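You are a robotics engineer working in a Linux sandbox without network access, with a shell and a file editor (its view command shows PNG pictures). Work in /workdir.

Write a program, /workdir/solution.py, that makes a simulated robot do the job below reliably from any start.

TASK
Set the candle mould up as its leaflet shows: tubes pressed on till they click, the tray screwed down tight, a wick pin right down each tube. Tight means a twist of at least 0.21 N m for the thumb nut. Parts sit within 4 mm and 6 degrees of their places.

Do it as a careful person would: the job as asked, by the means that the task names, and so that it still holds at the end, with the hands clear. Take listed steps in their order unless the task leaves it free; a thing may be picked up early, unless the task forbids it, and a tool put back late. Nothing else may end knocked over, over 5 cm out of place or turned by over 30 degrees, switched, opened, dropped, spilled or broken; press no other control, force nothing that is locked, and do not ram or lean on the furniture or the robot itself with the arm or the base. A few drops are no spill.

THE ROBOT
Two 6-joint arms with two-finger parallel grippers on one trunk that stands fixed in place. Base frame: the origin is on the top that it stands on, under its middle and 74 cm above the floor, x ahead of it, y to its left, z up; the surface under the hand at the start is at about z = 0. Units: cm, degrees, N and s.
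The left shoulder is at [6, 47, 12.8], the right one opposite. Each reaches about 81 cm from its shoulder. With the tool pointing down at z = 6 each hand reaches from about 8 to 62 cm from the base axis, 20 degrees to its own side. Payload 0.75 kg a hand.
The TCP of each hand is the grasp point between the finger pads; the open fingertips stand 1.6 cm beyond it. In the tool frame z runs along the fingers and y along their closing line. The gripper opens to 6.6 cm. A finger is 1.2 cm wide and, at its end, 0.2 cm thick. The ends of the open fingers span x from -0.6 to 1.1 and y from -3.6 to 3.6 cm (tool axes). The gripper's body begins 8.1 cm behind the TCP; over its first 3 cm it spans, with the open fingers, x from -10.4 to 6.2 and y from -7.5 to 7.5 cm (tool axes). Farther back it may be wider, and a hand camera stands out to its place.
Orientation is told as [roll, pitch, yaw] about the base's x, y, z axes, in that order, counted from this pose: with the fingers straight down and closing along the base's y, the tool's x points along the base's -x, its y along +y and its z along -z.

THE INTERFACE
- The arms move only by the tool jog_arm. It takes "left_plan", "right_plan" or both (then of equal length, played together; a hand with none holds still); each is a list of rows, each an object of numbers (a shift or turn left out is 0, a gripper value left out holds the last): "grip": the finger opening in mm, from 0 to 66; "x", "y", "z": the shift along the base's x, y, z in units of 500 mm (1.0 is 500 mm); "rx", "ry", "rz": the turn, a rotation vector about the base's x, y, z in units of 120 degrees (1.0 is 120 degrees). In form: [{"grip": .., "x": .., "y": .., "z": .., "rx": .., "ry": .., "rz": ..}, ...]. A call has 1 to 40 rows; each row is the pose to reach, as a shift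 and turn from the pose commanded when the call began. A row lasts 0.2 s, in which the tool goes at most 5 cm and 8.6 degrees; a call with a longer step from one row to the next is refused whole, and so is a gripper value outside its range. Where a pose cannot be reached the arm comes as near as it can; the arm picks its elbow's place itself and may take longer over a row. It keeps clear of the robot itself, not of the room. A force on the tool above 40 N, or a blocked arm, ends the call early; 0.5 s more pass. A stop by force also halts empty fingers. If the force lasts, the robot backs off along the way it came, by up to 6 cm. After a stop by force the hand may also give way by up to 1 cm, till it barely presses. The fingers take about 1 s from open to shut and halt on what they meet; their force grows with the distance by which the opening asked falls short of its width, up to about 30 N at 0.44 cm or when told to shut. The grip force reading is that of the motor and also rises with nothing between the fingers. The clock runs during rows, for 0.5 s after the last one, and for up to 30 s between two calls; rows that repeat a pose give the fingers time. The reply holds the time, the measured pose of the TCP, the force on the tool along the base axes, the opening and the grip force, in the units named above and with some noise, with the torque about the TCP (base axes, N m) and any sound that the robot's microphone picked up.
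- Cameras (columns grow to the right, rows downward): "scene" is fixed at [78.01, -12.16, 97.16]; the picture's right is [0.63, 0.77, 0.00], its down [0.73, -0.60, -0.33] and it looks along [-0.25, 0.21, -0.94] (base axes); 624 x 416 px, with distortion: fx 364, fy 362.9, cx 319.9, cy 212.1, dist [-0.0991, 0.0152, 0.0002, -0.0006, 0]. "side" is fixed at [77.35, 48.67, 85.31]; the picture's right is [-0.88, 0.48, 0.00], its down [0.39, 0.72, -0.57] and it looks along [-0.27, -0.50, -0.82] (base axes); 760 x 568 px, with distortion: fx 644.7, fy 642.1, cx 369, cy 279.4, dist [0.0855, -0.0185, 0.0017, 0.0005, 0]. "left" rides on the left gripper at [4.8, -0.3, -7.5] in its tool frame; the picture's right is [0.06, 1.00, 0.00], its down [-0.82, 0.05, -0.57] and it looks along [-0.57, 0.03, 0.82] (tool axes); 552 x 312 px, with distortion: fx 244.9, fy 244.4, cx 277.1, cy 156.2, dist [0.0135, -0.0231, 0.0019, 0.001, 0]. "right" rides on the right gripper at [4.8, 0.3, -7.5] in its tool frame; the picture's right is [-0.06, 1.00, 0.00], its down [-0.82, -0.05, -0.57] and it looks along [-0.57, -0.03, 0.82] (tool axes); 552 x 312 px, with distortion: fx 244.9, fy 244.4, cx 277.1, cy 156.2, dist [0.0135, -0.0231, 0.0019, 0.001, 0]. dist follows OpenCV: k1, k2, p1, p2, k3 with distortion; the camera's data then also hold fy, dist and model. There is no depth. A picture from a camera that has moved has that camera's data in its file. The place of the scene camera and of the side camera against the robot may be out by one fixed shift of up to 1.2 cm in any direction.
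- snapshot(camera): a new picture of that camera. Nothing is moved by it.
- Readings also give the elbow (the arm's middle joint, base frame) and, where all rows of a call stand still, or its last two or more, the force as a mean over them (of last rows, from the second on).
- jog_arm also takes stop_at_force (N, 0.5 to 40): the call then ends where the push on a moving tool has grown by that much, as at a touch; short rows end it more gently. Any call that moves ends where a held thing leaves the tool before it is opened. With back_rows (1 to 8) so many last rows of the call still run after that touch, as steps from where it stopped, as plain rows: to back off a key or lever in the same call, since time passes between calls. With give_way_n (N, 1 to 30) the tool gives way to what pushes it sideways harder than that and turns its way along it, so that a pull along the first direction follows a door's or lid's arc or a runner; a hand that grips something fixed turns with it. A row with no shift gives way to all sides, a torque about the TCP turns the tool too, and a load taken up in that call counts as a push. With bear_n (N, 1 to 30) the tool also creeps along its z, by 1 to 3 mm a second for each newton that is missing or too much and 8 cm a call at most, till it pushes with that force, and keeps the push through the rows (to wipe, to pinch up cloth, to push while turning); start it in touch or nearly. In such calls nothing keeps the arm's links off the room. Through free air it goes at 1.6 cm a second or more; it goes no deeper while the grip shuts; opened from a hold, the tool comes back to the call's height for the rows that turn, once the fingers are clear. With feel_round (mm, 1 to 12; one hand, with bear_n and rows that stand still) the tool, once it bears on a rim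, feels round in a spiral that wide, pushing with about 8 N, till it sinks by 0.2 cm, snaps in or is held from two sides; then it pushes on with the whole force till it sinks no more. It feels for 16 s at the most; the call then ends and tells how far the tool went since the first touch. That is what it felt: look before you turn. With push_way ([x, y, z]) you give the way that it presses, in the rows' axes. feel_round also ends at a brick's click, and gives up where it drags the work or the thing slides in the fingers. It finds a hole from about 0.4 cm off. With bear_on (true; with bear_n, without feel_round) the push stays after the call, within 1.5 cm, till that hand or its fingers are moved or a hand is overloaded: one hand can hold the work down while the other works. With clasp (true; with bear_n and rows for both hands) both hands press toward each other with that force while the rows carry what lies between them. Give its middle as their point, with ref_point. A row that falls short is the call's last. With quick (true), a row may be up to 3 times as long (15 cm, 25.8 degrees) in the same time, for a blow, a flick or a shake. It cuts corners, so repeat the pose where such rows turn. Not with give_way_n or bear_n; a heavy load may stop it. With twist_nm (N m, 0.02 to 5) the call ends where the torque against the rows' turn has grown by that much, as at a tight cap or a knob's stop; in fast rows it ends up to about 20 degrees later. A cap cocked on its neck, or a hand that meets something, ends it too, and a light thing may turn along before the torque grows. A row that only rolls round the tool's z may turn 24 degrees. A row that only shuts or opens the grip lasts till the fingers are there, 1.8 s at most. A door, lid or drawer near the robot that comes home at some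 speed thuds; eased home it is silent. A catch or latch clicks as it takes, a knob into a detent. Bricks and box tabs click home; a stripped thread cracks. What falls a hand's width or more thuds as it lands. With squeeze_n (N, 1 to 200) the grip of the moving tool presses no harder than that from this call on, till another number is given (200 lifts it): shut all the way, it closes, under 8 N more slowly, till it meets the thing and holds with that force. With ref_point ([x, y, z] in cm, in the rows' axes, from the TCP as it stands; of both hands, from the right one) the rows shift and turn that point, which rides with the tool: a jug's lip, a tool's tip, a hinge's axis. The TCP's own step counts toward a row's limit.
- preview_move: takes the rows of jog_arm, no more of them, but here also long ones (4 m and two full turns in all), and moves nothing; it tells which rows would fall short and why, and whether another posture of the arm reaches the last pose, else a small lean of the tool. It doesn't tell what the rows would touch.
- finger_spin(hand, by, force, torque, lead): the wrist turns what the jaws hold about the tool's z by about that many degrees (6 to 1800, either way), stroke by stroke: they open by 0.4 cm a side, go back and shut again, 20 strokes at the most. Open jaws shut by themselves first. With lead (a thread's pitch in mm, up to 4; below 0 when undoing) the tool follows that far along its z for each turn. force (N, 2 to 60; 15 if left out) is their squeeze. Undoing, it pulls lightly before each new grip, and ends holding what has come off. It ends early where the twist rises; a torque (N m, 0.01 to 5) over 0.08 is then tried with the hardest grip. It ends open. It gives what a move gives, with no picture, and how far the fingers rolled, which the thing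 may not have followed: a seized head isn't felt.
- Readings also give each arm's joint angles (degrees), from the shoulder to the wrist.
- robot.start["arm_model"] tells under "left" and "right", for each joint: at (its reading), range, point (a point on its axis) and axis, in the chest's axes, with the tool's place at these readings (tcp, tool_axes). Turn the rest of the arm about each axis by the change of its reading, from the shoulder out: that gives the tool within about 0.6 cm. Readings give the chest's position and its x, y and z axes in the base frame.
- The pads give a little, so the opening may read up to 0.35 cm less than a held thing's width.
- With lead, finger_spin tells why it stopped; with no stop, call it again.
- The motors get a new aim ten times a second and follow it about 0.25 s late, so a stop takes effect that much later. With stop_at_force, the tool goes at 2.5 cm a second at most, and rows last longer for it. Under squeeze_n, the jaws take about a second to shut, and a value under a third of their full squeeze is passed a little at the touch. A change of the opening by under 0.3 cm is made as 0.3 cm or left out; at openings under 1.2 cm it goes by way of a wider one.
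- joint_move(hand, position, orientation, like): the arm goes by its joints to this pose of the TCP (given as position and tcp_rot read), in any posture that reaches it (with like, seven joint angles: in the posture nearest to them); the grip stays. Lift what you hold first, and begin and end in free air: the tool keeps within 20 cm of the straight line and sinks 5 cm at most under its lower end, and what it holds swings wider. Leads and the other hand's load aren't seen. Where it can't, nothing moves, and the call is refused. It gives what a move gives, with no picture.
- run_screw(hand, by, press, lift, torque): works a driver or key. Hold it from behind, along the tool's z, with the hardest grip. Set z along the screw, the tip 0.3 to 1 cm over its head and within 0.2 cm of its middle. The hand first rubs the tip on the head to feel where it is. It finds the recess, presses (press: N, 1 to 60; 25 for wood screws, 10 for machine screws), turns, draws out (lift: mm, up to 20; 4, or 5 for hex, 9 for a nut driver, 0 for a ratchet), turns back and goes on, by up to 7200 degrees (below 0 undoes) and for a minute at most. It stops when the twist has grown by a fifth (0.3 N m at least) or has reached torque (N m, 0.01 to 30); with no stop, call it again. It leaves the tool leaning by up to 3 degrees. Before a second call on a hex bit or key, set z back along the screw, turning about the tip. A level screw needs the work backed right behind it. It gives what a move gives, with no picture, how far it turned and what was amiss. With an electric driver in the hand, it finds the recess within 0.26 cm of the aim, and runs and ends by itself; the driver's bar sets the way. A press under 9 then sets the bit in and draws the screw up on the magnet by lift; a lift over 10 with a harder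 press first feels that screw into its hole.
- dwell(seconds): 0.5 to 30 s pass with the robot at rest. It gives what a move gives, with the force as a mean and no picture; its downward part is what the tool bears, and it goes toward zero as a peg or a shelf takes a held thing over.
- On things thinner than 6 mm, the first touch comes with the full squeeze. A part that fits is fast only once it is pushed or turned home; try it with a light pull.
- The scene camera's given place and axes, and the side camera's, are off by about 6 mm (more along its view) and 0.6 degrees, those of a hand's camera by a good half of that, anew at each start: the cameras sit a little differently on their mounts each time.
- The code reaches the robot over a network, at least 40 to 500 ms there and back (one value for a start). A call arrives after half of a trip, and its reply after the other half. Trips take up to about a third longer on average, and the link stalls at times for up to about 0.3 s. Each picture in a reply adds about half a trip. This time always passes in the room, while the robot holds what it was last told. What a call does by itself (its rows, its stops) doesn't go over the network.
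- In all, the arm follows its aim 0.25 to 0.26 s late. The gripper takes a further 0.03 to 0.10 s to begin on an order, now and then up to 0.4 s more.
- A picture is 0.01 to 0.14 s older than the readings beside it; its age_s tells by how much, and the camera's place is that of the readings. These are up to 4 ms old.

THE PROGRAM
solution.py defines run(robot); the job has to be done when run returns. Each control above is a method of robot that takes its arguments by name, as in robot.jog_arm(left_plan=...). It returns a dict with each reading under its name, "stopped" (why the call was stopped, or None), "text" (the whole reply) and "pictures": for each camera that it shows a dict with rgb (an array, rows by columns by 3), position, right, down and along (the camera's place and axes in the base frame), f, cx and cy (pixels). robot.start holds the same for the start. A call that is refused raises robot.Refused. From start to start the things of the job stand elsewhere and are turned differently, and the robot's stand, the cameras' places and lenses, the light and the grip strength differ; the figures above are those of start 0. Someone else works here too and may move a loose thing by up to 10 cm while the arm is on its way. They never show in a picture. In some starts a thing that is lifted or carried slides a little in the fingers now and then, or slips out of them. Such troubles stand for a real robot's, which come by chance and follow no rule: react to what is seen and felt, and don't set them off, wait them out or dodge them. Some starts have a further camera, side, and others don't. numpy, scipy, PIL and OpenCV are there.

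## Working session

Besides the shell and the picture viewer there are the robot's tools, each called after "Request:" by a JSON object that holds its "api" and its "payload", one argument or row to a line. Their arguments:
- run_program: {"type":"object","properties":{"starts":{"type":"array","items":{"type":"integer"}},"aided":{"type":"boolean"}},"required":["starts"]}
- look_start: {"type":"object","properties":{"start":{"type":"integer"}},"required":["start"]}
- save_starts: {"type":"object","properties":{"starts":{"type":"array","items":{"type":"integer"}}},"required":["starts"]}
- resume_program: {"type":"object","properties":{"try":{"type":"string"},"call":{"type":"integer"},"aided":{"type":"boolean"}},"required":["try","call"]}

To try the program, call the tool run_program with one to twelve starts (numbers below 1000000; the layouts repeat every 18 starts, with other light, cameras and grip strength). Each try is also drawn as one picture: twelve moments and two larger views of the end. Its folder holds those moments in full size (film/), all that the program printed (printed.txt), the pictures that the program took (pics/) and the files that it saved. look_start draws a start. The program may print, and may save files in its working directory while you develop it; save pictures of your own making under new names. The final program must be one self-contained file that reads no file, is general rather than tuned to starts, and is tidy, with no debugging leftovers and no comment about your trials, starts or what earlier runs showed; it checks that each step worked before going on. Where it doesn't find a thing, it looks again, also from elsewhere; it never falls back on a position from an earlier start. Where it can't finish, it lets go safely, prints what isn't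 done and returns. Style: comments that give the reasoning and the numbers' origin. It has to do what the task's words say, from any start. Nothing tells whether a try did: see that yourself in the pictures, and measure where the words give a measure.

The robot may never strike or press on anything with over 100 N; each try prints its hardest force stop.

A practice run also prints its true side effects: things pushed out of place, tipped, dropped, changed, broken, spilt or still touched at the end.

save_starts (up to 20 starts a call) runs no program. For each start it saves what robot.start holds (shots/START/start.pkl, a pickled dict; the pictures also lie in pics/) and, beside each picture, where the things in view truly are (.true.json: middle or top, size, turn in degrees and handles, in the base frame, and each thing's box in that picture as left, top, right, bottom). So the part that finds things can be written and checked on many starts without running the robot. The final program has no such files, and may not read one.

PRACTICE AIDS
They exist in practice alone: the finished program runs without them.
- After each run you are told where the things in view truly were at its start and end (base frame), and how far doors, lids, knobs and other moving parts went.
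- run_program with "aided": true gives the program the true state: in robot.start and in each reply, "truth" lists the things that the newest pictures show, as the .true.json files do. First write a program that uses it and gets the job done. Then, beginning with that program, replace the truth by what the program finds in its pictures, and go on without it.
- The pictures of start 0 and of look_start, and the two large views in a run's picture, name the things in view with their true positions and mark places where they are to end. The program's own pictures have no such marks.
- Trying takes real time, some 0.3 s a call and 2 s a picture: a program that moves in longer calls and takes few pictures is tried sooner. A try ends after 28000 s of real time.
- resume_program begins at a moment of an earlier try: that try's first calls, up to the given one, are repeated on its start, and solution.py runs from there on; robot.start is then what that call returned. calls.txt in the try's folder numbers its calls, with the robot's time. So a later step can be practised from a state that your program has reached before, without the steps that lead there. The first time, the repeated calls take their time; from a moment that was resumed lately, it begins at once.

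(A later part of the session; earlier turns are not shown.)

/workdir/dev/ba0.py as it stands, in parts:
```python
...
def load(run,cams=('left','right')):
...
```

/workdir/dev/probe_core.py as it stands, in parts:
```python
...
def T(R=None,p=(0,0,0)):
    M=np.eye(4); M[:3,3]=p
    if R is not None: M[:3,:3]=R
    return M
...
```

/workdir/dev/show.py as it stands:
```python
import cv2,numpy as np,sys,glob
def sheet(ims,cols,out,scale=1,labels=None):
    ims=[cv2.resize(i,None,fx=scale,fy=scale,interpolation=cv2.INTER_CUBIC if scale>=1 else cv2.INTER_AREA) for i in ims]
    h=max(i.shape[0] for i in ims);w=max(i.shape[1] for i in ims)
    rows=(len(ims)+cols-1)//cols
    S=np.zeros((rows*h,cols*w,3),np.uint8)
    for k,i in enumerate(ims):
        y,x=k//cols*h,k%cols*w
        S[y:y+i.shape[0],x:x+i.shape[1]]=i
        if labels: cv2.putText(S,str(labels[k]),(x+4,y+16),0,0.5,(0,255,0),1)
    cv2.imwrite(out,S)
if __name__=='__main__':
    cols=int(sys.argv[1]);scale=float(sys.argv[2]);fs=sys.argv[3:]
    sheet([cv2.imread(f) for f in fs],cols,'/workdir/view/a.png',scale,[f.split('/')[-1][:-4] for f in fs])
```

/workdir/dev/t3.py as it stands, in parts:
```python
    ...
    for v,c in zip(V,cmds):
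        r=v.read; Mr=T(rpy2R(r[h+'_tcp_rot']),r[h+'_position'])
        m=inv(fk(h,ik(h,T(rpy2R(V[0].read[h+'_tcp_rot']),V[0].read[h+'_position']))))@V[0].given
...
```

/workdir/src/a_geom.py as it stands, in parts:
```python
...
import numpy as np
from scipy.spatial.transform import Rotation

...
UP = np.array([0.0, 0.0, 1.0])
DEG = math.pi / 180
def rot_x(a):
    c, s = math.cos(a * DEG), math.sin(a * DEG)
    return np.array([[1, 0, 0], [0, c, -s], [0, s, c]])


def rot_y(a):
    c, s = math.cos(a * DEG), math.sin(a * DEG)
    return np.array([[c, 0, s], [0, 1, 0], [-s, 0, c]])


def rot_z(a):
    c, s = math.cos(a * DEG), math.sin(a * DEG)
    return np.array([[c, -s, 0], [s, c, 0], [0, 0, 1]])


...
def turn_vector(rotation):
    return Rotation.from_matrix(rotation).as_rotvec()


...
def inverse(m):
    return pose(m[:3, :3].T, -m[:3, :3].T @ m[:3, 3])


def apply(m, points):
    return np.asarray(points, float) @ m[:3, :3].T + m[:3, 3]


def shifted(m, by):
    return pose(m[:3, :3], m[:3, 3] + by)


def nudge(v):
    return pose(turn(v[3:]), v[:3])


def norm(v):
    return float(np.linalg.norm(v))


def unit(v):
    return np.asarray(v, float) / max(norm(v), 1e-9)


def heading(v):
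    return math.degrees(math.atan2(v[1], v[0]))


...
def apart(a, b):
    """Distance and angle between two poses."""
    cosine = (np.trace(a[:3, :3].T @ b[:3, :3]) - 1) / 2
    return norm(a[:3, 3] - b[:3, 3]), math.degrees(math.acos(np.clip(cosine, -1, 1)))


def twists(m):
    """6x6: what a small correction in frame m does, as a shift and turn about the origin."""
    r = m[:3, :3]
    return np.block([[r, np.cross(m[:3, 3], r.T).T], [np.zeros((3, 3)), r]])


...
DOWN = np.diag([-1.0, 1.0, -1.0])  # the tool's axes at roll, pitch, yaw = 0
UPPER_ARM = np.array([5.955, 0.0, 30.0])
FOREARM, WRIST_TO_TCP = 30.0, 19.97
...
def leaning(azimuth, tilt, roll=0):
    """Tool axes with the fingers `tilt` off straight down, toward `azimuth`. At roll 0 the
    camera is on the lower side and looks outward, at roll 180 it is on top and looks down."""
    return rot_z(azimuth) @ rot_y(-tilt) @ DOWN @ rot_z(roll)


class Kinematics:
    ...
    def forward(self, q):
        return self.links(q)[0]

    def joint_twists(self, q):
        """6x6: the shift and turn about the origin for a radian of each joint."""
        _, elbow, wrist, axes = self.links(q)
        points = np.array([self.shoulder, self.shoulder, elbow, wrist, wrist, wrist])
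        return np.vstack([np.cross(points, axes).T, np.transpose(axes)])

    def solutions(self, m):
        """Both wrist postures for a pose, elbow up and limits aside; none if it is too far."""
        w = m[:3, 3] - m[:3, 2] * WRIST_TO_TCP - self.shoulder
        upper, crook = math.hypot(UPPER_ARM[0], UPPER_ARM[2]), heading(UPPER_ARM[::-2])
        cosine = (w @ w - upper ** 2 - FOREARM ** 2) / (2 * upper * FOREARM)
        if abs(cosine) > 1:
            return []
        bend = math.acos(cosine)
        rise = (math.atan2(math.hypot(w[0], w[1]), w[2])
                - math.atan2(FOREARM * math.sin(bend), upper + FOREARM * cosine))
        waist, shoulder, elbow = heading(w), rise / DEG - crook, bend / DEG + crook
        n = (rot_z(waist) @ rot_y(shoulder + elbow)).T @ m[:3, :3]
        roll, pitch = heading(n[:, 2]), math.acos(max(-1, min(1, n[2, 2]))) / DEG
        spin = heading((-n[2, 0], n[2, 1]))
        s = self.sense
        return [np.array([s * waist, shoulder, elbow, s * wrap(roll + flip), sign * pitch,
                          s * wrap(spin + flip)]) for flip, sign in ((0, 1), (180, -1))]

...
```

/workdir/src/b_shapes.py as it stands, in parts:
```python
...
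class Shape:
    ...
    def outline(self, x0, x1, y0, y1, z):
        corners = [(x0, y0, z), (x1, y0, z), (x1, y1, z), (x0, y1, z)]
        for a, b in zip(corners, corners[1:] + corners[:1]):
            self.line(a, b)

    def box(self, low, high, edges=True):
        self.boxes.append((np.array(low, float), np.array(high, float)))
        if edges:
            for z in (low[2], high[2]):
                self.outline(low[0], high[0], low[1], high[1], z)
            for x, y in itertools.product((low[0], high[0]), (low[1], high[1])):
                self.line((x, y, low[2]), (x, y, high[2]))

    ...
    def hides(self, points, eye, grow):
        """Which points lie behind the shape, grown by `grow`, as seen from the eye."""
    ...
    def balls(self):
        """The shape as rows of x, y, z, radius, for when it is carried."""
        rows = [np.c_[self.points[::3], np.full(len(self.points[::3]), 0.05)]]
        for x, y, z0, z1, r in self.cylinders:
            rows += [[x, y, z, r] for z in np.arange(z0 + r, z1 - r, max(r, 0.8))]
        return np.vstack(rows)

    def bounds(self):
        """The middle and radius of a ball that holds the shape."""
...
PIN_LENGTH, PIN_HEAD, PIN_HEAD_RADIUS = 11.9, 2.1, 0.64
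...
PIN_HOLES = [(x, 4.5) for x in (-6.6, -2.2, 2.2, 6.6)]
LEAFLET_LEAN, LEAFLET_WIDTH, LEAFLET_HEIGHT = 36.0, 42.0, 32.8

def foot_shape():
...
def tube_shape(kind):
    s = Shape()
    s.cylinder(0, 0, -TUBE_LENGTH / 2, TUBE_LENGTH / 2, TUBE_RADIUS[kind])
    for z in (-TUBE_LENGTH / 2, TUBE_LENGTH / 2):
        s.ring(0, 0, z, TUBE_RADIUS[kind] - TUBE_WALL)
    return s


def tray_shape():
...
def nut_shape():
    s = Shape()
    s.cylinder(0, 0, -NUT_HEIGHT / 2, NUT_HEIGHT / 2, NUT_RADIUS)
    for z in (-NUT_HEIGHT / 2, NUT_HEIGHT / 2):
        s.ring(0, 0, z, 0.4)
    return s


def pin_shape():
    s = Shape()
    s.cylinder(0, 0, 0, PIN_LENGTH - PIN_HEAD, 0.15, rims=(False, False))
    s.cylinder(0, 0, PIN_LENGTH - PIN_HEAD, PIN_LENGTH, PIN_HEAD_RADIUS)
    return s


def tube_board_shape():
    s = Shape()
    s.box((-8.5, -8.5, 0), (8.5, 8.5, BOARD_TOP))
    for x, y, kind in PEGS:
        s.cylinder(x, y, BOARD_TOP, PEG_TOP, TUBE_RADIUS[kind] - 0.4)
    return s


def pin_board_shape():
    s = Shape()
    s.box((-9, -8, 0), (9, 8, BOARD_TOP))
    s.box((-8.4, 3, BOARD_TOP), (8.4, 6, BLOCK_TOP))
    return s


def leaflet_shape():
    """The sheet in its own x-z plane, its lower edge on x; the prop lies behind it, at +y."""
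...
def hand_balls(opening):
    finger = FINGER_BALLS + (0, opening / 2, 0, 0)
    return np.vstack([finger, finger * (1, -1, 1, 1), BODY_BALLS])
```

View /workdir/view/a.png

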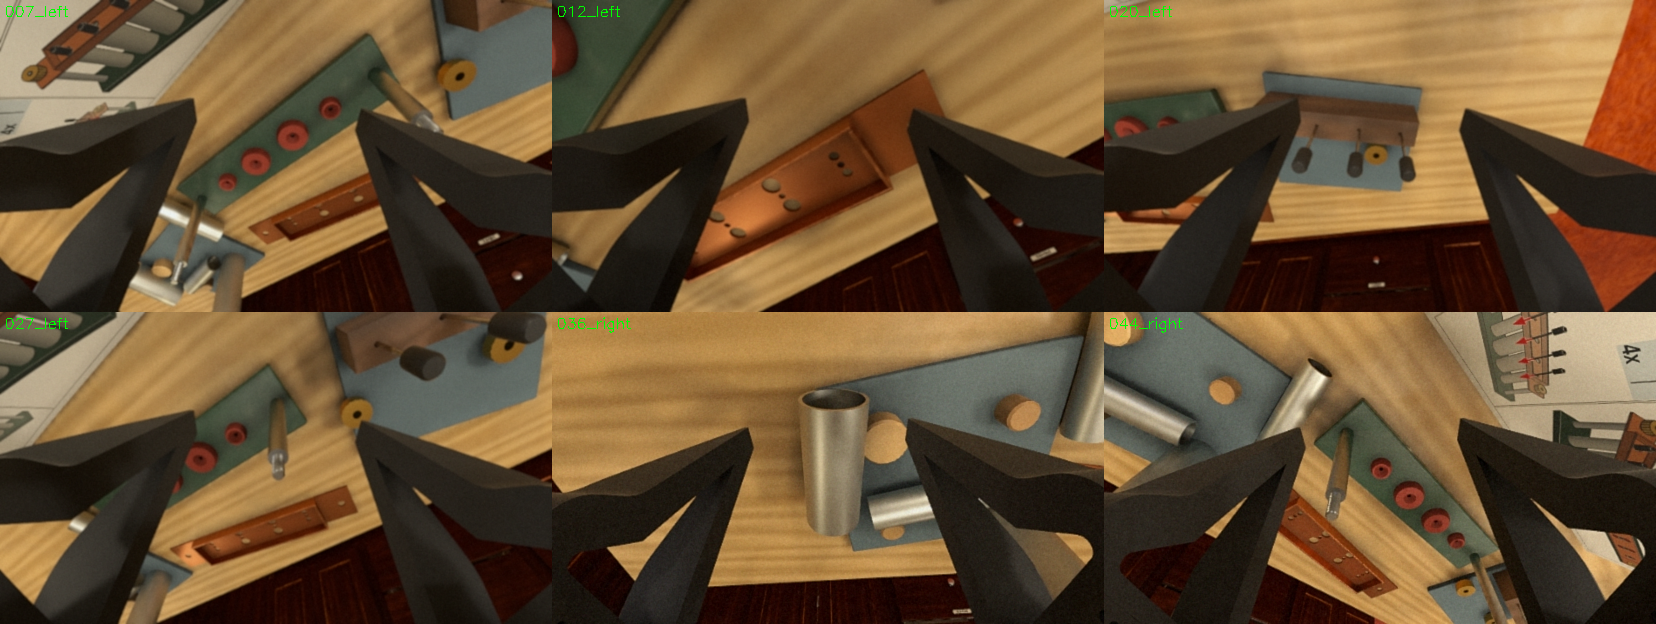

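```bash
cd /workdir; python3 - <<'E'
import re
s=open('src/a_geom.py').read()
i=s.index('    def solutions(self, m):'); 
s=s[:i]+'''    def joints(self, m):
        """The joints for a pose, limits aside, or None if it is too far. The elbow is always up
        and the wrist bent forward: so the answer is unique and no path crosses a singularity."""
        w = m[:3, 3] - m[:3, 2] * WRIST_TO_TCP - self.shoulder
        upper, crook = math.hypot(UPPER_ARM[0], UPPER_ARM[2]), heading(UPPER_ARM[::-2])
        cosine = (w @ w - upper ** 2 - FOREARM ** 2) / (2 * upper * FOREARM)
        if abs(cosine) > 1:
            return None
        bend = math.acos(cosine)
        rise = (math.atan2(math.hypot(w[0], w[1]), w[2])
                - math.atan2(FOREARM * math.sin(bend), upper + FOREARM * cosine))
        waist, shoulder, elbow = heading(w), rise / DEG - crook, bend / DEG + crook
        n = (rot_z(waist) @ rot_y(shoulder + elbow)).T @ m[:3, :3]
        pitch, s = math.acos(max(-1, min(1, n[2, 2]))) / DEG, self.sense
        return np.array([s * waist, shoulder, elbow, s * heading(n[:, 2]), pitch,
                         s * heading((-n[2, 0], n[2, 1]))])

    def leeway(self, q):
        """Degrees to the nearest joint limit, the stretched elbow (at 11) or the straight wrist."""
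        return min((q - self.limits[:, 0]).min(), (self.limits[:, 1] - q).min(), q[2] - 16, q[4] - 10)
'''
s=s.replace("from scipy.spatial.transform import Rotation","from scipy.linalg import block_diag\nfrom scipy.spatial.transform import Rotation")
open('src/a_geom.py','w').write(s)
s=open('src/b_shapes.py').read()
s=s.replace("36.0, 42.0, 32.8","27.0, 42.0, 29.7")
s=s.replace('''        if edges:
            for z in (low[2], high[2]):
                self.outline(low[0], high[0], low[1], high[1], z)
            for x, y''','''        if edges:  # but not the lower ones, which shadows blur
            self.outline(low[0], high[0], low[1], high[1], high[2])
            for x, y''')
open('src/b_shapes.py','w').write(s)
E
cat > src/c_vision.py <<'E'


# ---------------------------------------------------------------------------------------------
# What is known, and how well. The arms, the cameras and the things form a tree of frames, and
# one Kalman filter holds the doubt about all of them. So a picture of a known thing corrects
# the arm that took it, and the place of a held part against its seat is known far better than
# either of them is in the base frame.
# ---------------------------------------------------------------------------------------------
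def doubt(shift, angle):
    """Six standard deviations from cm and degrees, each one number or three."""
    return np.r_[np.broadcast_to(shift, 3), np.broadcast_to(angle, 3) * DEG]


class Belief:
    def __init__(self):
        self.cov, self.members = np.zeros((0, 0)), []

    def enrol(self, member, doubts):
        self.members.append(member)
        self.cov = block_diag(self.cov, np.diag(np.square(doubts)))
        return slice(len(self.cov) - len(doubts), len(self.cov))

    def correct(self, delta):
        for member in self.members:
            member.correct(delta[member.span])

    def save(self):
        return self.cov.copy(), [member.state for member in self.members]

    def restore(self, saved):
        self.cov = saved[0].copy()
        for member, state in zip(self.members, saved[1]):
            member.state = state


class Frame:
    """A pose that rides with its parent; `state` is the pose in the parent's frame."""

    def __init__(self, belief, state, doubts, parent=None):
        self.belief, self.state, self.parent = belief, state, parent
        self.span = belief.enrol(self, doubts)

    @property
    def pose(self):
        return self.parent.pose @ self.state if self.parent else self.state

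    @property
    def place(self):
        return self.pose[:3, 3]

    def correct(self, delta):
        self.state = self.state @ nudge(delta)

    def jacobian(self):
        """The shift and turn about the origin for a unit of each of the filter's unknowns."""
        j = self.parent.jacobian() if self.parent else np.zeros((6, len(self.belief.cov)))
        j[:, self.span] += twists(self.pose)
        return j

    def loosen(self, doubts, axes=np.eye(3)):
        """Add doubt, given along these axes, since the frame may have moved."""
        spread = np.kron(np.eye(2), self.pose[:3, :3].T @ axes) * doubts
        self.belief.cov[self.span, self.span] += spread @ spread.T

    def put(self, m, doubts, parent=None, axes=np.eye(3)):
        """Start afresh from this pose in the base frame."""
        self.parent, self.state = parent, inverse(parent.pose) @ m if parent else m
        self.belief.cov[self.span, :] = self.belief.cov[:, self.span] = 0
        self.loosen(doubts, axes)


class Thing(Frame):
    def __init__(self, belief, name, shape, kind=None):
        super().__init__(belief, np.eye(4), np.zeros(6))
        self.name, self.shape, self.kind, self.found = name, shape, kind, False
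        self.middle, self.radius = shape.bounds()

    def put(self, m, doubts, parent=None, axes=np.eye(3)):
        super().put(m, doubts, parent, axes)
        self.found = True


# ---------------------------------------------------------------------------------------------
# Pictures, and the fitting of shapes' edges to them.
# ---------------------------------------------------------------------------------------------
def given_pose(picture):
    """A camera's pose as its picture tells it: x is the picture's right, y its down."""
    axes = np.transpose([picture["right"], picture["down"], picture["along"]])
    return pose(Rotation.from_matrix(axes).as_matrix(), picture["position"])


class View:
    WAYS = 8  # edge directions that are told apart

    def __init__(self, picture, camera):
        self.camera, self.pose, self.rgb = camera, camera.pose, np.asarray(picture["rgb"])
        self.smooth = cv2.GaussianBlur(self.rgb.astype(np.float32), (0, 0), 0.7)
        self.size = np.array(self.rgb.shape[1::-1])
        self.focal = np.array([picture["f"], picture.get("fy", picture["f"])], float)
        self.centre = np.array([picture["cx"], picture["cy"]], float)
        self.lens = np.array(picture.get("dist", np.zeros(5)), float)
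        self.covered = np.zeros(self.rgb.shape[:2], np.uint8)  # by the camera's own fingers
        self.hiders, self.balls = [], np.zeros((0, 4))  # things as they stood; the arms
        self._gaps, self._nearness = None, {}

    @property
    def eye(self):
        return self.pose[:3, 3]

    def project(self, points):
        """Pixels of points in the base frame; far outside the picture, the lens model is cut off."""
        c = (np.asarray(points, float) - self.eye) @ self.pose[:3, :3]
        x, y = np.moveaxis((c[..., :2] / c[..., 2:].clip(0.01)).clip(-1.5, 1.5), -1, 0)
        k1, k2, p1, p2, k3 = self.lens
        r = x * x + y * y
        bend = 1 + r.clip(0, 2) * (k1 + r.clip(0, 2) * (k2 + r.clip(0, 2) * k3))
        return self.centre + self.focal * np.stack(
            [x * bend + 2 * p1 * x * y + p2 * (r + 2 * x * x),
             y * bend + 2 * p2 * x * y + p1 * (r + 2 * y * y)], -1)

    def shows(self, points, but=None, hiders=True):
        """Which points are in the picture and not behind a finger, an arm or a thing."""
        uv = self.project(points)
        ok = ((uv > 4) & (uv < self.size - 5)).all(1) & ((points - self.eye) @ self.pose[:3, 2] > 2)
        ok[ok] = self.covered[uv[ok, 1].astype(int), uv[ok, 0].astype(int)] == 0
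        if len(self.balls) and ok.any():
            rays, out = points[ok] - self.eye, self.balls[:, :3] - self.eye
            far = np.linalg.norm(rays, axis=1, keepdims=True)
            along = rays / far @ out.T
            inside = self.balls[:, 3] ** 2 - (out * out).sum(1) + along ** 2
            ok[ok] = ~((inside > 0) & (along > 0) & (along - np.sqrt(inside.clip(0)) < far)).any(1)
        for thing, back in self.hiders if hiders else ():
            if thing is not but and ok.any():
                ok[ok] = ~thing.shape.hides(apply(back, points[ok]), apply(back, self.eye), 0.03)
        return ok

    def way(self, normals):
        angle = np.arctan2(normals[..., 1], normals[..., 0])
        return np.round(angle * self.WAYS / math.pi).astype(int) % self.WAYS

    def gaps(self):
        """For each edge direction, the distance from each pixel to an edge that runs so."""
        if self._gaps is None:
            dx, dy = (cv2.Sobel(self.smooth, cv2.CV_32F, *d, scale=1 / 8) for d in ((1, 0), (0, 1)))
            xx, yy, xy = (dx * dx).sum(2), (dy * dy).sum(2), (dx * dy).sum(2)
            angle = np.arctan2(2 * xy, xx - yy) / 2
            light = cv2.blur(self.smooth.mean(2), (5, 5)) + 25
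            strength = 1000 * np.sqrt(np.hypot(xx - yy, 2 * xy)) / light  # per mille a pixel
            grain = float(np.clip(2.2 * np.median(strength), 20, 45))
            edges = cv2.Canny((strength * np.cos(angle)).astype(np.int16),
                              (strength * np.sin(angle)).astype(np.int16),
                              grain, 2 * grain, L2gradient=True) > 0
            gaps = []
            for k in range(self.WAYS):
                off = np.abs((angle * self.WAYS / math.pi - k + self.WAYS / 2) % self.WAYS - self.WAYS / 2)
                gaps.append(cv2.distanceTransform((~(edges & (off < 0.9))).astype(np.uint8), cv2.DIST_L2, 3))
            self._gaps = np.minimum(gaps, 50)
        return self._gaps

    def nearness(self, blur, ways, uv):
        """About 1 on an edge of that direction and 0 on average, so clutter doesn't attract."""
        if blur not in self._nearness:
            near = np.exp(-0.5 * (self.gaps() / blur) ** 2)
            wide = (int(6 * blur) + 9,) * 2
            self._nearness[blur] = np.array([n - 0.7 * cv2.blur(n, wide) for n in near]).ravel()
        u = (uv[..., 0] + 0.5).astype(np.int32).clip(0, self.size[0] - 1)
        v = (uv[..., 1] + 0.5).astype(np.int32).clip(0, self.size[1] - 1)
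        return self._nearness[blur][(ways * self.size[1] + v) * self.size[0] + u]

    def crossings(self, uv, normals):
        """Offsets and contrasts of the four clearest edges within 5 pixels along each normal."""
        steps = np.arange(-6, 6.1, 0.5)
        profile = 0
        for aside in (-1, 0, 1):
            at = (uv + aside * normals[:, ::-1] * (1, -1))[:, None] + steps[:, None] * normals[:, None]
            profile = profile + cv2.remap(self.smooth, at.astype(np.float32), None, cv2.INTER_CUBIC,
                                          borderMode=cv2.BORDER_REPLICATE) / 3
        slope = np.linalg.norm(profile[:, 2:] - profile[:, :-2], axis=2)
        a, b, c = slope[:, :-2], slope[:, 1:-1], slope[:, 2:]
        peak = (b > a) & (b >= c)
        offsets = steps[2:-2] + peak * 0.25 * (a - c) / (a - 2 * b + c).clip(None, -1e-6)
        contrast = peak * b / (cv2.blur(profile.mean(2), (9, 1))[:, 2:-2] + 25)
        best = np.argsort(-contrast, 1)[:, :4]
        return np.take_along_axis(offsets, best, 1), np.take_along_axis(contrast, best, 1)


class Trace:
    """The edges of a thing that a view should show, and how they move with the thing."""

    def __init__(self, view, thing, m=None):
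        m = thing.pose if m is None else m
        eye = apply(inverse(m), view.eye)
        points, steps = thing.shape.edges(eye)
        ok = ~thing.shape.hides(points, eye, -0.02)
        ok[ok] = view.shows(apply(m, points[ok]), but=thing)
        self.points = apply(m, points[ok])
        self.uv = view.project(self.points)
        along = 20 * (view.project(apply(m, points[ok] + steps[ok] / 20)) - self.uv)
        length = np.linalg.norm(along, axis=1).clip(1e-6)
        self.normals = along[:, ::-1] * (1, -1) / length[:, None]
        self.weights = np.minimum(length / 3, 1)  # points under 3 pixels apart tell the same
        self.thing, self.view, self.weight = thing, view, self.weights.sum()

    def motion(self):
        """N x 2 x 6: pixels for a shift and turn about the origin."""
        by_shift = np.stack([(self.view.project(self.points + e) - self.uv) * 100
                             for e in np.eye(3) / 100], -1)
        return np.concatenate([by_shift, np.cross(self.points[:, None], by_shift)], -1)

    def support(self):
        """The share of the edges that the picture has within a pixel; chance gives about 0.15."""
        if self.weight < 3:
            return 0.0
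        there = self.view.gaps()[(self.view.way(self.normals), *np.round(self.uv.T[::-1]).astype(int))]
        return float(self.weights @ (there < 1.2) / self.weight)


def gather(view, things):
    view.pose = view.camera.pose
    view.hiders = [(thing, inverse(thing.pose)) for thing, _ in view.hiders]
    traces = [t for t in (Trace(view, thing) for thing in things) if t.weight >= 6]
    camera = view.camera.jacobian()
    return traces, np.vstack([t.thing.jacobian() - camera for t in traces] or [camera[:0]])


def search(belief, view, things):
    """Draw guesses from the doubt and anneal them onto the edges, so that the fit that follows
    starts within a pixel or two. Tells by how many pixels the edges were moved."""
    traces, jacobian = gather(view, things)
    if not traces:
        return 0.0
    values, vectors = np.linalg.eigh(jacobian @ belief.cov @ jacobian.T)
    values = values.clip(1e-12)
    root = vectors * np.sqrt(values)
    moves = np.concatenate([t.motion() @ root[6 * k:6 * k + 6] for k, t in enumerate(traces)])
    uv, normals, weights = (np.concatenate([getattr(t, name) for t in traces])
                            for name in ("uv", "normals", "weights"))
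    total, thin = weights.sum(), slice(None, None, len(uv) // 300 + 1)
    moves, uv, normals, weights = moves[thin], uv[thin], normals[thin], weights[thin] / weights[thin].sum()
    across = np.einsum("ni,nik->nk", normals * np.sqrt(weights)[:, None], moves)
    _, pixels, modes = np.linalg.svd(across, full_matrices=False)
    pixels, modes = pixels[pixels > 0.3][:8], modes[pixels > 0.3][:8]
    if not len(pixels) or pixels[0] < 0.8:
        return 0.0
    moves = (moves @ modes.T).reshape(-1, len(modes)).T.astype(np.float32)
    ways, gain = view.way(normals), min(60.0, 0.7 * total)
    random = np.random.default_rng(len(uv))
    guesses = random.standard_normal((1600 if pixels[0] > 3 else 400, len(modes))) * 1.3
    guesses[0] = 0
    for blur in [b for b in (5, 2.5, 2.5) if b < pixels[0]] + [1.2, 1.2]:
        at = uv.astype(np.float32) + (guesses.astype(np.float32) @ moves).reshape(len(guesses), -1, 2)
        score = gain * view.nearness(blur, ways, at) @ weights - (guesses ** 2).sum(1) / 2
        best = guesses[np.argsort(-score)[:25]]
        scatter = random.standard_normal((500, len(modes))) * np.minimum(0.5, 0.5 * blur / pixels)
        guesses = np.vstack([best, np.tile(best, (20, 1)) + scatter])
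    belief.correct(belief.cov @ jacobian.T @ (vectors / np.sqrt(values)) @ modes.T @ best[0])
    return norm(best[0] * pixels)


def refine(belief, view, things, before):
    """One step of the iterated filter from `before`, the state that the doubt is about. Each
    edge point picks among the picture's edges by contrast and nearness, ever more strictly."""
    traces, jacobian = gather(view, things)
    if not traces:
        return belief.cov
    so_far = np.zeros(len(belief.cov))
    for member, state in zip(belief.members, before):
        so_far[member.span] = member.since(state)
    rows = [np.einsum("ni,nik->nk", t.normals, t.motion()) for t in traces]
    found = [view.crossings(t.uv, t.normals) for t in traces]
    reach = belief.cov @ jacobian.T
    spread, now = jacobian @ reach, jacobian @ so_far
    # A shape's sizes and the edges' own bias make all points of a thing err together.
    common = block_diag(*[(lambda s: s @ s.T)(twists(pose(place=t.points.mean(0))) * doubt(
        0.008 + 0.0005 * norm(t.points.mean(0) - view.eye), 0.06)) for t in traces])
    step = np.zeros(len(jacobian))
    for strict in (2.0, 1.5, 1.2, 1.0, 0.8, 0.8):
        blocks, pulls = [], []
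        for k, (trace, row, (offsets, contrast)) in enumerate(zip(traces, rows, found)):
            miss = offsets - (row @ step[6 * k:6 * k + 6])[:, None]
            liking = contrast.clip(0, 0.2) * np.exp(-0.5 * (miss / strict) ** 2)
            pick = np.arange(len(miss)), liking.argmax(1)
            weight = (trace.weights * liking[pick] ** 2 / (liking[pick] + 0.04) / (liking.sum(1) + 1e-9)
                      / (1 + (miss[pick] / strict) ** 2) / 0.6 ** 2)
            blocks.append(row.T @ (row * weight[:, None]))
            pulls.append(row.T @ (weight * offsets[pick]))
        information = block_diag(*blocks)
        damping = np.linalg.inv(np.eye(len(step)) + information @ (spread + common))
        pull = damping @ (np.concatenate(pulls) + information @ now)
        step = (spread + common) @ pull - now
    belief.correct(reach @ pull - so_far)
    cov = belief.cov - reach @ damping @ information @ reach.T
    return (cov + cov.T) / 2


def fit(belief, view, things, least=0.3):
    """Correct the belief by these things' edges. Tells each thing's support, None for one that
    is out of sight. A thing with less than `least` isn't where it was thought to be, and
    is left out."""
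    before, verdict = belief.save(), dict.fromkeys(things)
    while things:
        if search(belief, view, things) > 12:  # so far, the edges' motion isn't linear
            search(belief, view, things)
        refine(belief, view, things, before[1])
        cov = refine(belief, view, things, before[1])
        seen = {t.thing: t.support() for t in gather(view, things)[0]}
        verdict.update(seen)
        if seen and min(seen.values()) >= least:
            belief.cov = cov
            break
        belief.restore(before)
        things = [thing for thing in seen if thing is not min(seen, key=seen.get)]
    gather(view, [])
    return verdict
E
python3 - <<'E'
s=open('/workdir/src/c_vision.py').read()
s=s.replace('''    def jacobian(self):
        """The shift and turn about the origin for a unit of each of the filter's unknowns."""''','''    def since(self, state):
        """The correction that leads from an earlier state to the present one."""
        by = inverse(state) @ self.state
        return np.r_[by[:3, 3], turn_vector(by[:3, :3])]

    def jacobian(self):
        """The shift and turn about the origin for a unit of each of the filter's unknowns."""''')
open('/workdir/src/c_vision.py','w').write(s)
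E
```

```text
(no output)
```

```bash
cd /workdir; cat > src/d_arm.py <<'E'


# ---------------------------------------------------------------------------------------------
# An arm has three sets of joint angles: where it is told to go (aim), what it reads (q), and
# where it truly is. Friction and sag part the first two, the filter's unknowns the last two.
# ---------------------------------------------------------------------------------------------
STICTION = np.array([0.13, 0.85, 0.35, 0.3, 0.3, 0.3])  # degrees that a joint stops short
SOFTNESS = np.array([0.0, 0.1, 0.1, 0.1, 0.1, 0.0])  # degrees that it sags for a N m
SCATTER = np.array([0.06, 0.13, 0.09, 0.09, 0.09, 0.09])  # degrees by which a short move errs
OPEN = 6.6


def read_pose(reply, side):
    roll, pitch, yaw = reply[side + "_tcp_rot"]
    return pose(rot_z(yaw) @ rot_y(pitch) @ rot_x(roll) @ DOWN, reply[side + "_position"])


class Arm:
    SLACK = np.full(6, 0.15)

    def __init__(self, belief, side, start):
        self.belief, self.side, self.load = belief, side, None
        self.kin = Kinematics(start["arm_model"][side], start["chest position"])
        # Unknown, in degrees: each joint's zero, and what else changes as it moves.
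        self.state = np.zeros(12)
        self.span = belief.enrol(self, np.r_[np.full(6, 1.5), self.SLACK])
        self.q = self.kin.joints(read_pose(start, side))
        self.aim, self.way, self.lost = self.q.copy(), np.zeros(6), True
        self.lag = np.zeros((3, 6))  # what was last seen beyond the usual, by way of travel
        self._pose = None
        self.read(start)

    def read(self, reply):
        self.opening, self.squeeze = reply[self.side + "_opening"], reply[self.side + "_gripper_force"]
        self.force = np.array(reply[self.side + "_contact_force"])
        self.torque = np.array(reply[self.side + "_ft_torque"])
        self.moved_to(read_pose(reply, self.side))

    def moved_to(self, m):
        q = self.kin.joints(m)
        q = self.q if q is None else q
        keep = np.exp(-np.abs(q - self.q) / 25 - np.abs(q - self.q).max() / 100)
        slack = slice(self.span.stop - 6, self.span.stop)
        cov = self.belief.cov
        cov[slack] *= keep[:, None]
        cov[:, slack] *= keep
        cov[slack, slack] += np.diag((1 - keep ** 2) * self.SLACK ** 2)
        self.q, self.state = q, np.r_[self.state[:-6], self.state[-6:] * keep]

    def weight(self, q):
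        """Gravity's torque on each joint in N m, with the links as three point masses."""
        tool, elbow, wrist, _ = self.kin.links(q)
        masses = ((0.9, (self.kin.shoulder + 2 * elbow) / 3, 2), (0.8, (elbow + 2 * wrist) / 3, 3),
                  (0.9, apply(tool, (-0.5, 0, -12)), 6))
        columns, total = self.kin.joint_twists(q), np.zeros(6)
        for mass, at, n in masses:
            total[:n] -= 0.098 * mass * (columns[2] + np.cross(columns[3:].T, at)[:, 2])[:n]
        return total

    def errors(self, q):
        """What each unknown adds to each joint."""
        return np.hstack([np.eye(6), np.eye(6)])

    def true(self, q):
        return q + self.errors(q) @ self.state

    def reading(self, true):
        return 2 * true - self.true(true)

    @property
    def pose(self):
        if self._pose is None or self._pose[0] is not self.q or self._pose[1] is not self.state:
            self._pose = self.q, self.state, self.kin.forward(self.true(self.q))
        return self._pose[2]

    def correct(self, delta):
        self.state = self.state + delta

    def since(self, state):
        return self.state - state

    def jacobian(self):
        j = np.zeros((6, len(self.belief.cov)))
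        j[:, self.span] = self.kin.joint_twists(self.true(self.q)) @ self.errors(self.q) * DEG
        return j

    def usual_lag(self, q, way):
        """By how much the aim has to lead for the joints to come to rest at q."""
        return way * STICTION - SOFTNESS * self.weight(q)

    def reach(self, m, leeway=3):
        """The true joints for a pose of the tool, or None if it is out of reach."""
        q = self.kin.joints(m)
        return q if q is not None and self.kin.leeway(q) >= leeway else None

    def parts(self, opening=None, load=True):
        """The hand and what it holds, as balls in the tool's frame."""
        balls = hand_balls(self.opening if opening is None else opening)
        return np.vstack([balls, carried(self.load, self.load.state)]) if load and self.load else balls

    def balls(self, true, parts):
        tool, elbow, wrist, _ = self.kin.links(true)
        t = np.linspace(0, 1, 7)[:-1, None]
        links = np.vstack([self.kin.shoulder + t[2:] * (elbow - self.kin.shoulder), elbow + t * (wrist - elbow)])
        return np.c_[np.vstack([links, apply(tool, parts[:, :3])]), np.r_[np.full(LINKS, 4.2), parts[:, 3]]]


LINKS = 10  # balls along the upper arm and forearm


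def carried(thing, grip):
    balls = thing.shape.balls()
    return np.c_[apply(grip, balls[:, :3]), balls[:, 3]]


class Trouble(Exception):
    """A step didn't work as planned; the caller looks again and tries anew."""


class Rig:
    """The robot with its cameras, and the things on the table."""

    def __init__(self, robot):
        start = robot.start
        self.robot, self.belief, self.things = robot, Belief(), []
        self.random = np.random.default_rng(0)
        self.arms = {side: Arm(self.belief, side, start) for side in ("left", "right")}
        self.cameras, self.mounts = {}, {}
        for name, picture in start["pictures"].items():  # the doubts are those that are told
            if name in self.arms:
                self.mounts[name] = inverse(read_pose(start, name)) @ given_pose(picture)
                self.cameras[name] = Frame(self.belief, self.mounts[name], doubt((0.25, 0.25, 0.4), 0.4),
                                           self.arms[name])
            else:
                self.cameras[name] = Frame(self.belief, given_pose(picture), doubt((0.8, 0.8, 1.2), 0.6))

    def add(self, name, shape, kind=None):
        self.things.append(Thing(self.belief, name, shape, kind))
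        return self.things[-1]

    def other(self, arm):
        return self.arms["left" if arm.side == "right" else "right"]

    def call(self, name, **arguments):
        reply = getattr(self.robot, name)(**arguments)
        for arm in self.arms.values():
            arm.read(reply)
        return reply

    # -- looking --------------------------------------------------------------------------------

    def view(self, name, picture=None):
        picture = picture or self.robot.snapshot(camera=name)["pictures"][name]
        if name in self.arms:
            self.arms[name].moved_to(given_pose(picture) @ inverse(self.mounts[name]))
        view = View(picture, self.cameras[name])
        view.hiders = [(thing, inverse(thing.pose)) for thing in self.things if thing.found]
        for side, arm in self.arms.items():
            if side == name:
                for corners in finger_outlines(arm.opening):
                    hull = cv2.convexHull(view.project(apply(arm.pose, corners)).astype(np.int32))
                    cv2.fillPoly(view.covered, [hull], 1)
                view.covered = cv2.dilate(view.covered, np.ones((9, 9), np.uint8))
            else:
                balls = arm.balls(arm.true(arm.q), arm.parts(load=False))
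                balls[:, 3] *= 1.3
                view.balls = np.vstack([view.balls, balls])
        return view

    def look(self, name, *groups, least=0.3):
        """Take a picture and fit it, group by group: the well-known things go first."""
        view, verdict = self.view(name), {}
        for group in groups:
            verdict.update(fit(self.belief, view, [thing for thing in group if thing.found], least))
        return verdict

    # -- keeping clear --------------------------------------------------------------------------

    def gaps(self, arm, balls, but=(), alone=False):
        """From each ball to the table, the things and, unless `alone`, the other arm."""
        flat = balls.reshape(-1, 4)
        gap = flat[:, 2] - flat[:, 3]
        for thing in self.things:
            if thing.found and thing not in but and thing is not arm.load:
                m = thing.pose
                near = np.linalg.norm(flat[:, :3] - apply(m, thing.middle), axis=1) - flat[:, 3] < thing.radius + 4
                if near.any():
                    distance = thing.shape.distance(apply(inverse(m), flat[near, :3]))
                    gap[near] = np.minimum(gap[near], distance - flat[near, 3])
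        if not alone:
            other = self.other(arm)
            theirs = other.balls(other.true(other.q), other.parts(load=False))
            gap = np.minimum(gap, (cdist(flat[:, :3], theirs[:, :3]) - theirs[:, 3]).min(1) - flat[:, 3] - 1.5)
        return gap.reshape(balls.shape[:-1])

    def clearance(self, arm, path, parts=None, **options):
        parts = arm.parts() if parts is None else parts
        return self.gaps(arm, np.array([arm.balls(q, parts) for q in path]), **options).min(1)

    def route(self, arm, goal, but=()):
        """Corners of a clear path in joint space. It keeps 3 cm off everything, which covers
        the joints' lag, except near its ends; it tries the direct way, then higher ones."""
        start = arm.true(arm.q)
        ends = self.clearance(arm, [start, goal], but=but)
        places = [arm.balls(q, arm.parts())[:, :3] for q in (start, goal)]

        def clear(a, b):
            path = np.linspace(a, b, int(np.abs((b - a) * (1, 1, 0.8, 0.4, 0.4, 0.3)).max() / 1.5) + 2)
            balls = np.array([arm.balls(q, arm.parts()) for q in path])
            off = [np.linalg.norm(balls[..., :3] - p, axis=2).max(1) for p in places]
            need = np.minimum(3, np.minimum(ends[0] + off[0] / 6, ends[1] + off[1] / 6) - 0.6)
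            return (self.gaps(arm, balls, but).min(1) >= need).all()

        def raised(q, by, wild):
            m = arm.kin.forward(q)
            back = unit((arm.kin.shoulder - m[:3, 3]) * (1, 1, 0))
            for pull in (0, 0.4, 0.8):
                above = arm.reach(shifted(m, by * (UP + pull * back)), 0)
                if above is not None:
                    break
            else:
                above = q - (0, by, 0, 0, 0, 0)
            above = above + wild * self.random.standard_normal(6) * (1, 1, 1, 2, 2, 2)
            return above if arm.kin.leeway(above) >= 0 else q

        options = [(a, b, 0) for a in (0, 5, 12, 22) for b in (0, 5, 12, 22)]
        options.sort(key=sum)
        options += [(*self.random.uniform(3, 35, 2), wild) for wild in np.linspace(2, 25, 80)]
        for up, down, wild in options:
            corners = [start, raised(start, up, wild), raised(goal, down, wild), goal]
            if all(clear(corners[k], corners[k + 1]) for k in (1, 0, 2)):
                return corners
        raise Trouble("no clear way for the %s arm" % arm.side)

    # -- moving ---------------------------------------------------------------------------------

    def play(self, arm, aims, grip=None, **options):
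        """Send aims as rows, cut finely enough for the limits on a row and on a call."""
        rows, last = [], arm.aim
        for aim in aims:
            distance, angle = apart(arm.kin.forward(last), arm.kin.forward(aim))
            n = int(max(distance / 3.6, angle / 6.5, np.abs(aim - last).max() / 7)) + 1
            rows += list(np.linspace(last, aim, n + 1)[1:])
            last = aim
        while True:
            base, plan = arm.kin.forward(arm.aim), []
            for aim in rows[:40]:
                m = arm.kin.forward(aim)
                row = np.r_[(m[:3, 3] - base[:3, 3]) / 50, turn_vector(m[:3, :3] @ base[:3, :3].T) / DEG / 120]
                if plan and max(norm(row[:3]), norm(row[3:])) > 1:
                    break
                plan.append(dict(zip(("x", "y", "z", "rx", "ry", "rz"), row.tolist())))
                if grip is not None:
                    plan[-1]["grip"] = float(np.clip(10 * grip, 0, 66))
            reply = self.call("jog_arm", **{arm.side + "_plan": plan}, **options)
            arm.aim, rows = rows[len(plan) - 1], rows[len(plan):]
            if reply["stopped"] or "bear_n" in options or "give_way_n" in options:
                arm.aim, arm.lost = arm.q + arm.usual_lag(arm.q, 0), True
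            if reply["stopped"] or not rows:
                return reply

    def regain(self, arm):
        """After a stop the robot's own aim is unknown; joint_move names it outright."""
        if arm.lost:
            aim = arm.q + arm.usual_lag(arm.q, 0)
            m = arm.kin.forward(aim)
            try:
                self.call("joint_move", hand=arm.side, position=m[:3, 3].tolist(),
                          orientation=Rotation.from_matrix(m[:3, :3] @ DOWN).as_euler("xyz", True).tolist(),
                          like=np.insert(aim, 2, 0).tolist())
                arm.aim, arm.way, arm.lost = aim, np.zeros(6), False
            except self.robot.Refused:
                pass

    def follow(self, arm, path, **options):
        """Go along true joint angles, with the aim leading each joint by its friction."""
        aims, last = [], arm.q
        for true in path:
            q = arm.reading(true)
            way = np.where(np.abs(q - last) > 0.02, np.sign(q - last), arm.way)
            if np.abs(q - last).max() > 8:
                aims.append(last + (q - last) / 50 + arm.usual_lag(last, way))
            aims.append(q + arm.usual_lag(q, way))
            arm.way, last = way, q
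        return self.play(arm, aims, **options)

    def travel(self, arm, goal, but=(), grip=None):
        corners = self.route(arm, goal, but)
        if arm.lost and self.clearance(arm, corners[:1], but=but)[0] > 1.5:
            self.regain(arm)
        path = [b for a, b in zip(corners, corners[1:]) if np.abs(b - a).max() > 0.01]
        if path and self.follow(arm, path, grip=grip)["stopped"]:
            raise Trouble("the %s arm was stopped on its way" % arm.side)
        arm.lag[:] = 0
E
python3 - <<'E'
s=open('/workdir/src/a_geom.py').read()
s=s.replace("from scipy.spatial.transform","from scipy.spatial.distance import cdist\nfrom scipy.spatial.transform")
open('/workdir/src/a_geom.py','w').write(s)
s=open('/workdir/src/b_shapes.py').read()
s+='''

def finger_outlines(opening):
    """Corners of the convex pieces that each finger covers in its own hand's picture."""
    corners = np.array([(1.25, 0, 1.6), (0.4, 0, 1.35), (-2.6, 0.3, -6), (2.7, 2.9, -4), (2.9, 0.6, -4.6),
                        (-2.6, 9, -6), (2.9, 9, -4.6)]) + (0, opening / 2, 0)
    return [piece * (1, side, 1) for side in (-1, 1) for piece in (corners[:5], corners[2:])]
'''
open('/workdir/src/b_shapes.py','w').write(s)
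E
cat > dev/aid.py <<'E'


# ===== development aids =====
import pickle, time, os, traceback
np.set_printoptions(precision=2, suppress=True, linewidth=160)
class Logged:
    def __init__(s, robot):
        s._r = robot; s.start = robot.start; s.Refused = robot.Refused; s.log = [('start', {}, robot.start, None)]; s.truth = {}; s.rig = None; s.time = 0
    def __getattr__(s, name):
        def f(**k):
            aims = {h: (a.aim.copy(), a.way.copy(), a.lost) for h, a in s.rig.arms.items()} if s.rig else None
            r = getattr(s._r, name)(**k)
            s.log.append((name, k, r, aims)); s.time = r.get('time', s.time)
            return r
        return f
    def save(s): pickle.dump(s.log, open('log.pkl', 'wb'))
def truth_world(rig, truth):
    out = {}
    for t in truth:
        n = t['name']; c = np.array(t['centre'], float); flat = pose(rot_z(t['yaw']), (c[0], c[1], 0)); d = doubt((.05, .05, .005), (.01, .01, .4))
        if 'foot' in n: th = rig.add('foot', foot_shape()); th.put(flat, d)
        elif 'tray' in n: th = rig.add('tray', tray_shape()); th.put(flat, d)
        elif n == 'tube board': th = rig.add('tube board', tube_board_shape()); th.put(flat, d)
        elif n == 'wick pin board': th = rig.add('pin board', pin_board_shape()); th.put(flat, d)
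        elif 'leaflet' in n: th = rig.add('leaflet', leaflet_shape()); th.put(flat @ pose(rot_z(180)) @ pose(rot_x(-LEAFLET_LEAN), (0, -9.65, 0)) if flat[0, 1] > 0 else flat @ pose(rot_x(-LEAFLET_LEAN), (0, -9.65, 0)), doubt((.5, .5, .01), (1, .01, 1)))
        elif n == 'wick pin': th = rig.add('pin', pin_shape()); th.put(pose(None, c - (0, 0, PIN_LENGTH / 2)), doubt(.1, .7))
        elif 'nut' in n: th = rig.add('nut', nut_shape()); th.put(pose(None, c), doubt(.1, 1 + t.get('tilt', 0)))
        elif 'tube' in n:
            kind = n.split()[0]; th = rig.add('tube', tube_shape(kind), kind); th.put(pose(None, c), doubt(.1, 1))
        else: continue
        th.true = t; out.setdefault(th.name, []).append(th)
    return out
def overlay(view, things, scale=2, verdict=None):
    im = cv2.resize(view.rgb[..., ::-1], None, fx=scale, fy=scale, interpolation=cv2.INTER_CUBIC)
    for th in things:
        if not th.found: continue
        t = Trace(view, th)
        col = (0, 255, 0) if verdict is None or (verdict.get(th) or 0) >= .3 else (255, 0, 255)
        for u in t.uv: cv2.circle(im, tuple(int(round(x)) for x in (u + .5) * scale - .5), 1 if scale > 2 else 0, col, -1)
        if len(t.uv) and verdict and verdict.get(th) is not None: cv2.putText(im, '%.2f' % verdict[th], tuple(int(x) for x in t.uv.max(0) * scale), 0, .45, (255, 255, 0), 1)
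    return im
E
cat > build.py <<'E'
import sys,glob
src=''.join(open(f).read() for f in sorted(glob.glob('/workdir/src/*.py')))
open('/workdir/dev/core.py','w').write(src+open('/workdir/dev/aid.py').read())
if len(sys.argv)>1 and sys.argv[1]!='final':
    src+=open('/workdir/dev/aid.py').read()+'\n'+''.join(open('/workdir/dev/'+f).read() for f in sys.argv[1:])
if len(sys.argv)>1: open('/workdir/solution.py','w').write(src); compile(src,'solution.py','exec')
E
cat > dev/q1.py <<'E'
def run(robot):
    robot = Logged(robot); rig = robot.rig = Rig(robot); W = truth_world(rig, robot.start['truth'])
    rng = np.random.default_rng(int(abs(robot.start['left_position'][0]) * 100))
    try:
        for a in rig.arms.values(): rig.regain(a)
        def park(a): rig.travel(a, np.array([-10., -25, 90, 0, 80, 0]))
        for side in ('right', 'left'):
            a = rig.arms[side]; park(rig.other(a)); n = 0; t0 = time.time()
            for k in range(20000):
                if n >= 28: break
                tg = W['foot'][0] if n % 4 else W['pin board' if side == 'left' else 'tube board'][0]
                at = apply(tg.pose, (rng.uniform(-6, 6), 0, 2))
                R = leaning(heading(at - a.kin.shoulder) + rng.uniform(-90, 90), rng.uniform(0, 75), rng.uniform(-180, 180))
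                cam = R @ rig.mounts[side][:3, :3]; d = cam @ unit((0, -.25, 1))
                if d[2] > -.4: continue
                m = pose(cam, at - d * rng.uniform(17, 30)) @ inverse(rig.mounts[side]); q = a.reach(m, 6)
                if q is None or rig.clearance(a, [q])[0] < 4.5: continue
                try: rig.travel(a, q)
                except Trouble as e: print(e); continue
                robot.snapshot(camera=side); n += 1
            print(side, n, k, time.time() - t0)
    finally: robot.save()
E
python3 build.py q1.py && cd dev && python3 - <<'E'
from core import *
import time
class R: pass
r=R(); r.start=pickle.load(open('../shots/0/start.pkl','rb')); print(r.start.keys())
import json
truth=json.load(open('../shots/0/pics/000_scene.true.json')); truth=truth if isinstance(truth,list) else truth['things']
rig=Rig(r); W=truth_world(rig,truth)
ims=[]
for c in ('scene','side','left','right'):
    t=time.time(); v=rig.view(c,r.start['pictures'][c]); vd=fit(rig.belief,v,W['foot']+W['tube board']+W['pin board']+W['tray']); vd.update(fit(rig.belief,v,W['leaflet'],.1)); print(c,time.time()-t,[(k.name,x) for k,x in vd.items()])
    ims.append(overlay(v,rig.things,2,vd))
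from show import sheet; sheet(ims,2,'../view/a.png',.65)
a=rig.arms['left']; t=time.time(); print(rig.route(a,np.array([-10.,-25,90,0,80,0])),time.time()-t, a.weight(a.q))
E
```

```text
dict_keys(['stopped', 'text', 'time', 'left_position', 'left_tcp_rot', 'left_contact_force', 'left_ft_torque', 'left_opening', 'left_gripper_force', 'left_joint angles', 'left_elbow', 'right_position', 'right_tcp_rot', 'right_contact_force', 'right_ft_torque', 'right_opening', 'right_gripper_force', 'right_joint angles', 'right_elbow', 'chest position', 'chest axes', 'pictures', 'arm_model'])
scene 0.16642212867736816 [('foot', 0.8355800854199392), ('tube board', 0.7837397216592196), ('pin board', 0.8946697847785755), ('tray', 0.8687693589194723), ('leaflet', 0.7566768581616485)]
side 0.23033356666564941 [('foot', 0.8409278252667545), ('tube board', 0.8839674100933784), ('pin board', 0.8480607709895005), ('tray', 0.8921905424077995), ('leaflet', 0.7033898305084746)]
left 0.11446404457092285 [('foot', 0.8477222164236107), ('tube board', 0.7891053529662373), ('pin board', 0.8972908120659717), ('tray', 0.8742462457049346), ('leaflet', None)]
right 0.10590934753417969 [('foot', 0.7106719088294283), ('tube board', 0.8658651718431696), ('pin board', None), ('tray', 0.7978082506931461), ('leaflet', 0.10714285714285714)]
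[array([51.27, 10.79, 69.46, -1.66, 99.81, 50.31]), array([51.27, 10.79, 69.46, -1.66, 99.81, 50.31]), array([-10., -25.,  90.,  -0.,  80.,   0.]), array([-10., -25.,  90.,   0.,  80.,   0.])] 0.006924629211425781 [ 0.    6.77  4.17  0.04  0.02 -0.  ]
```

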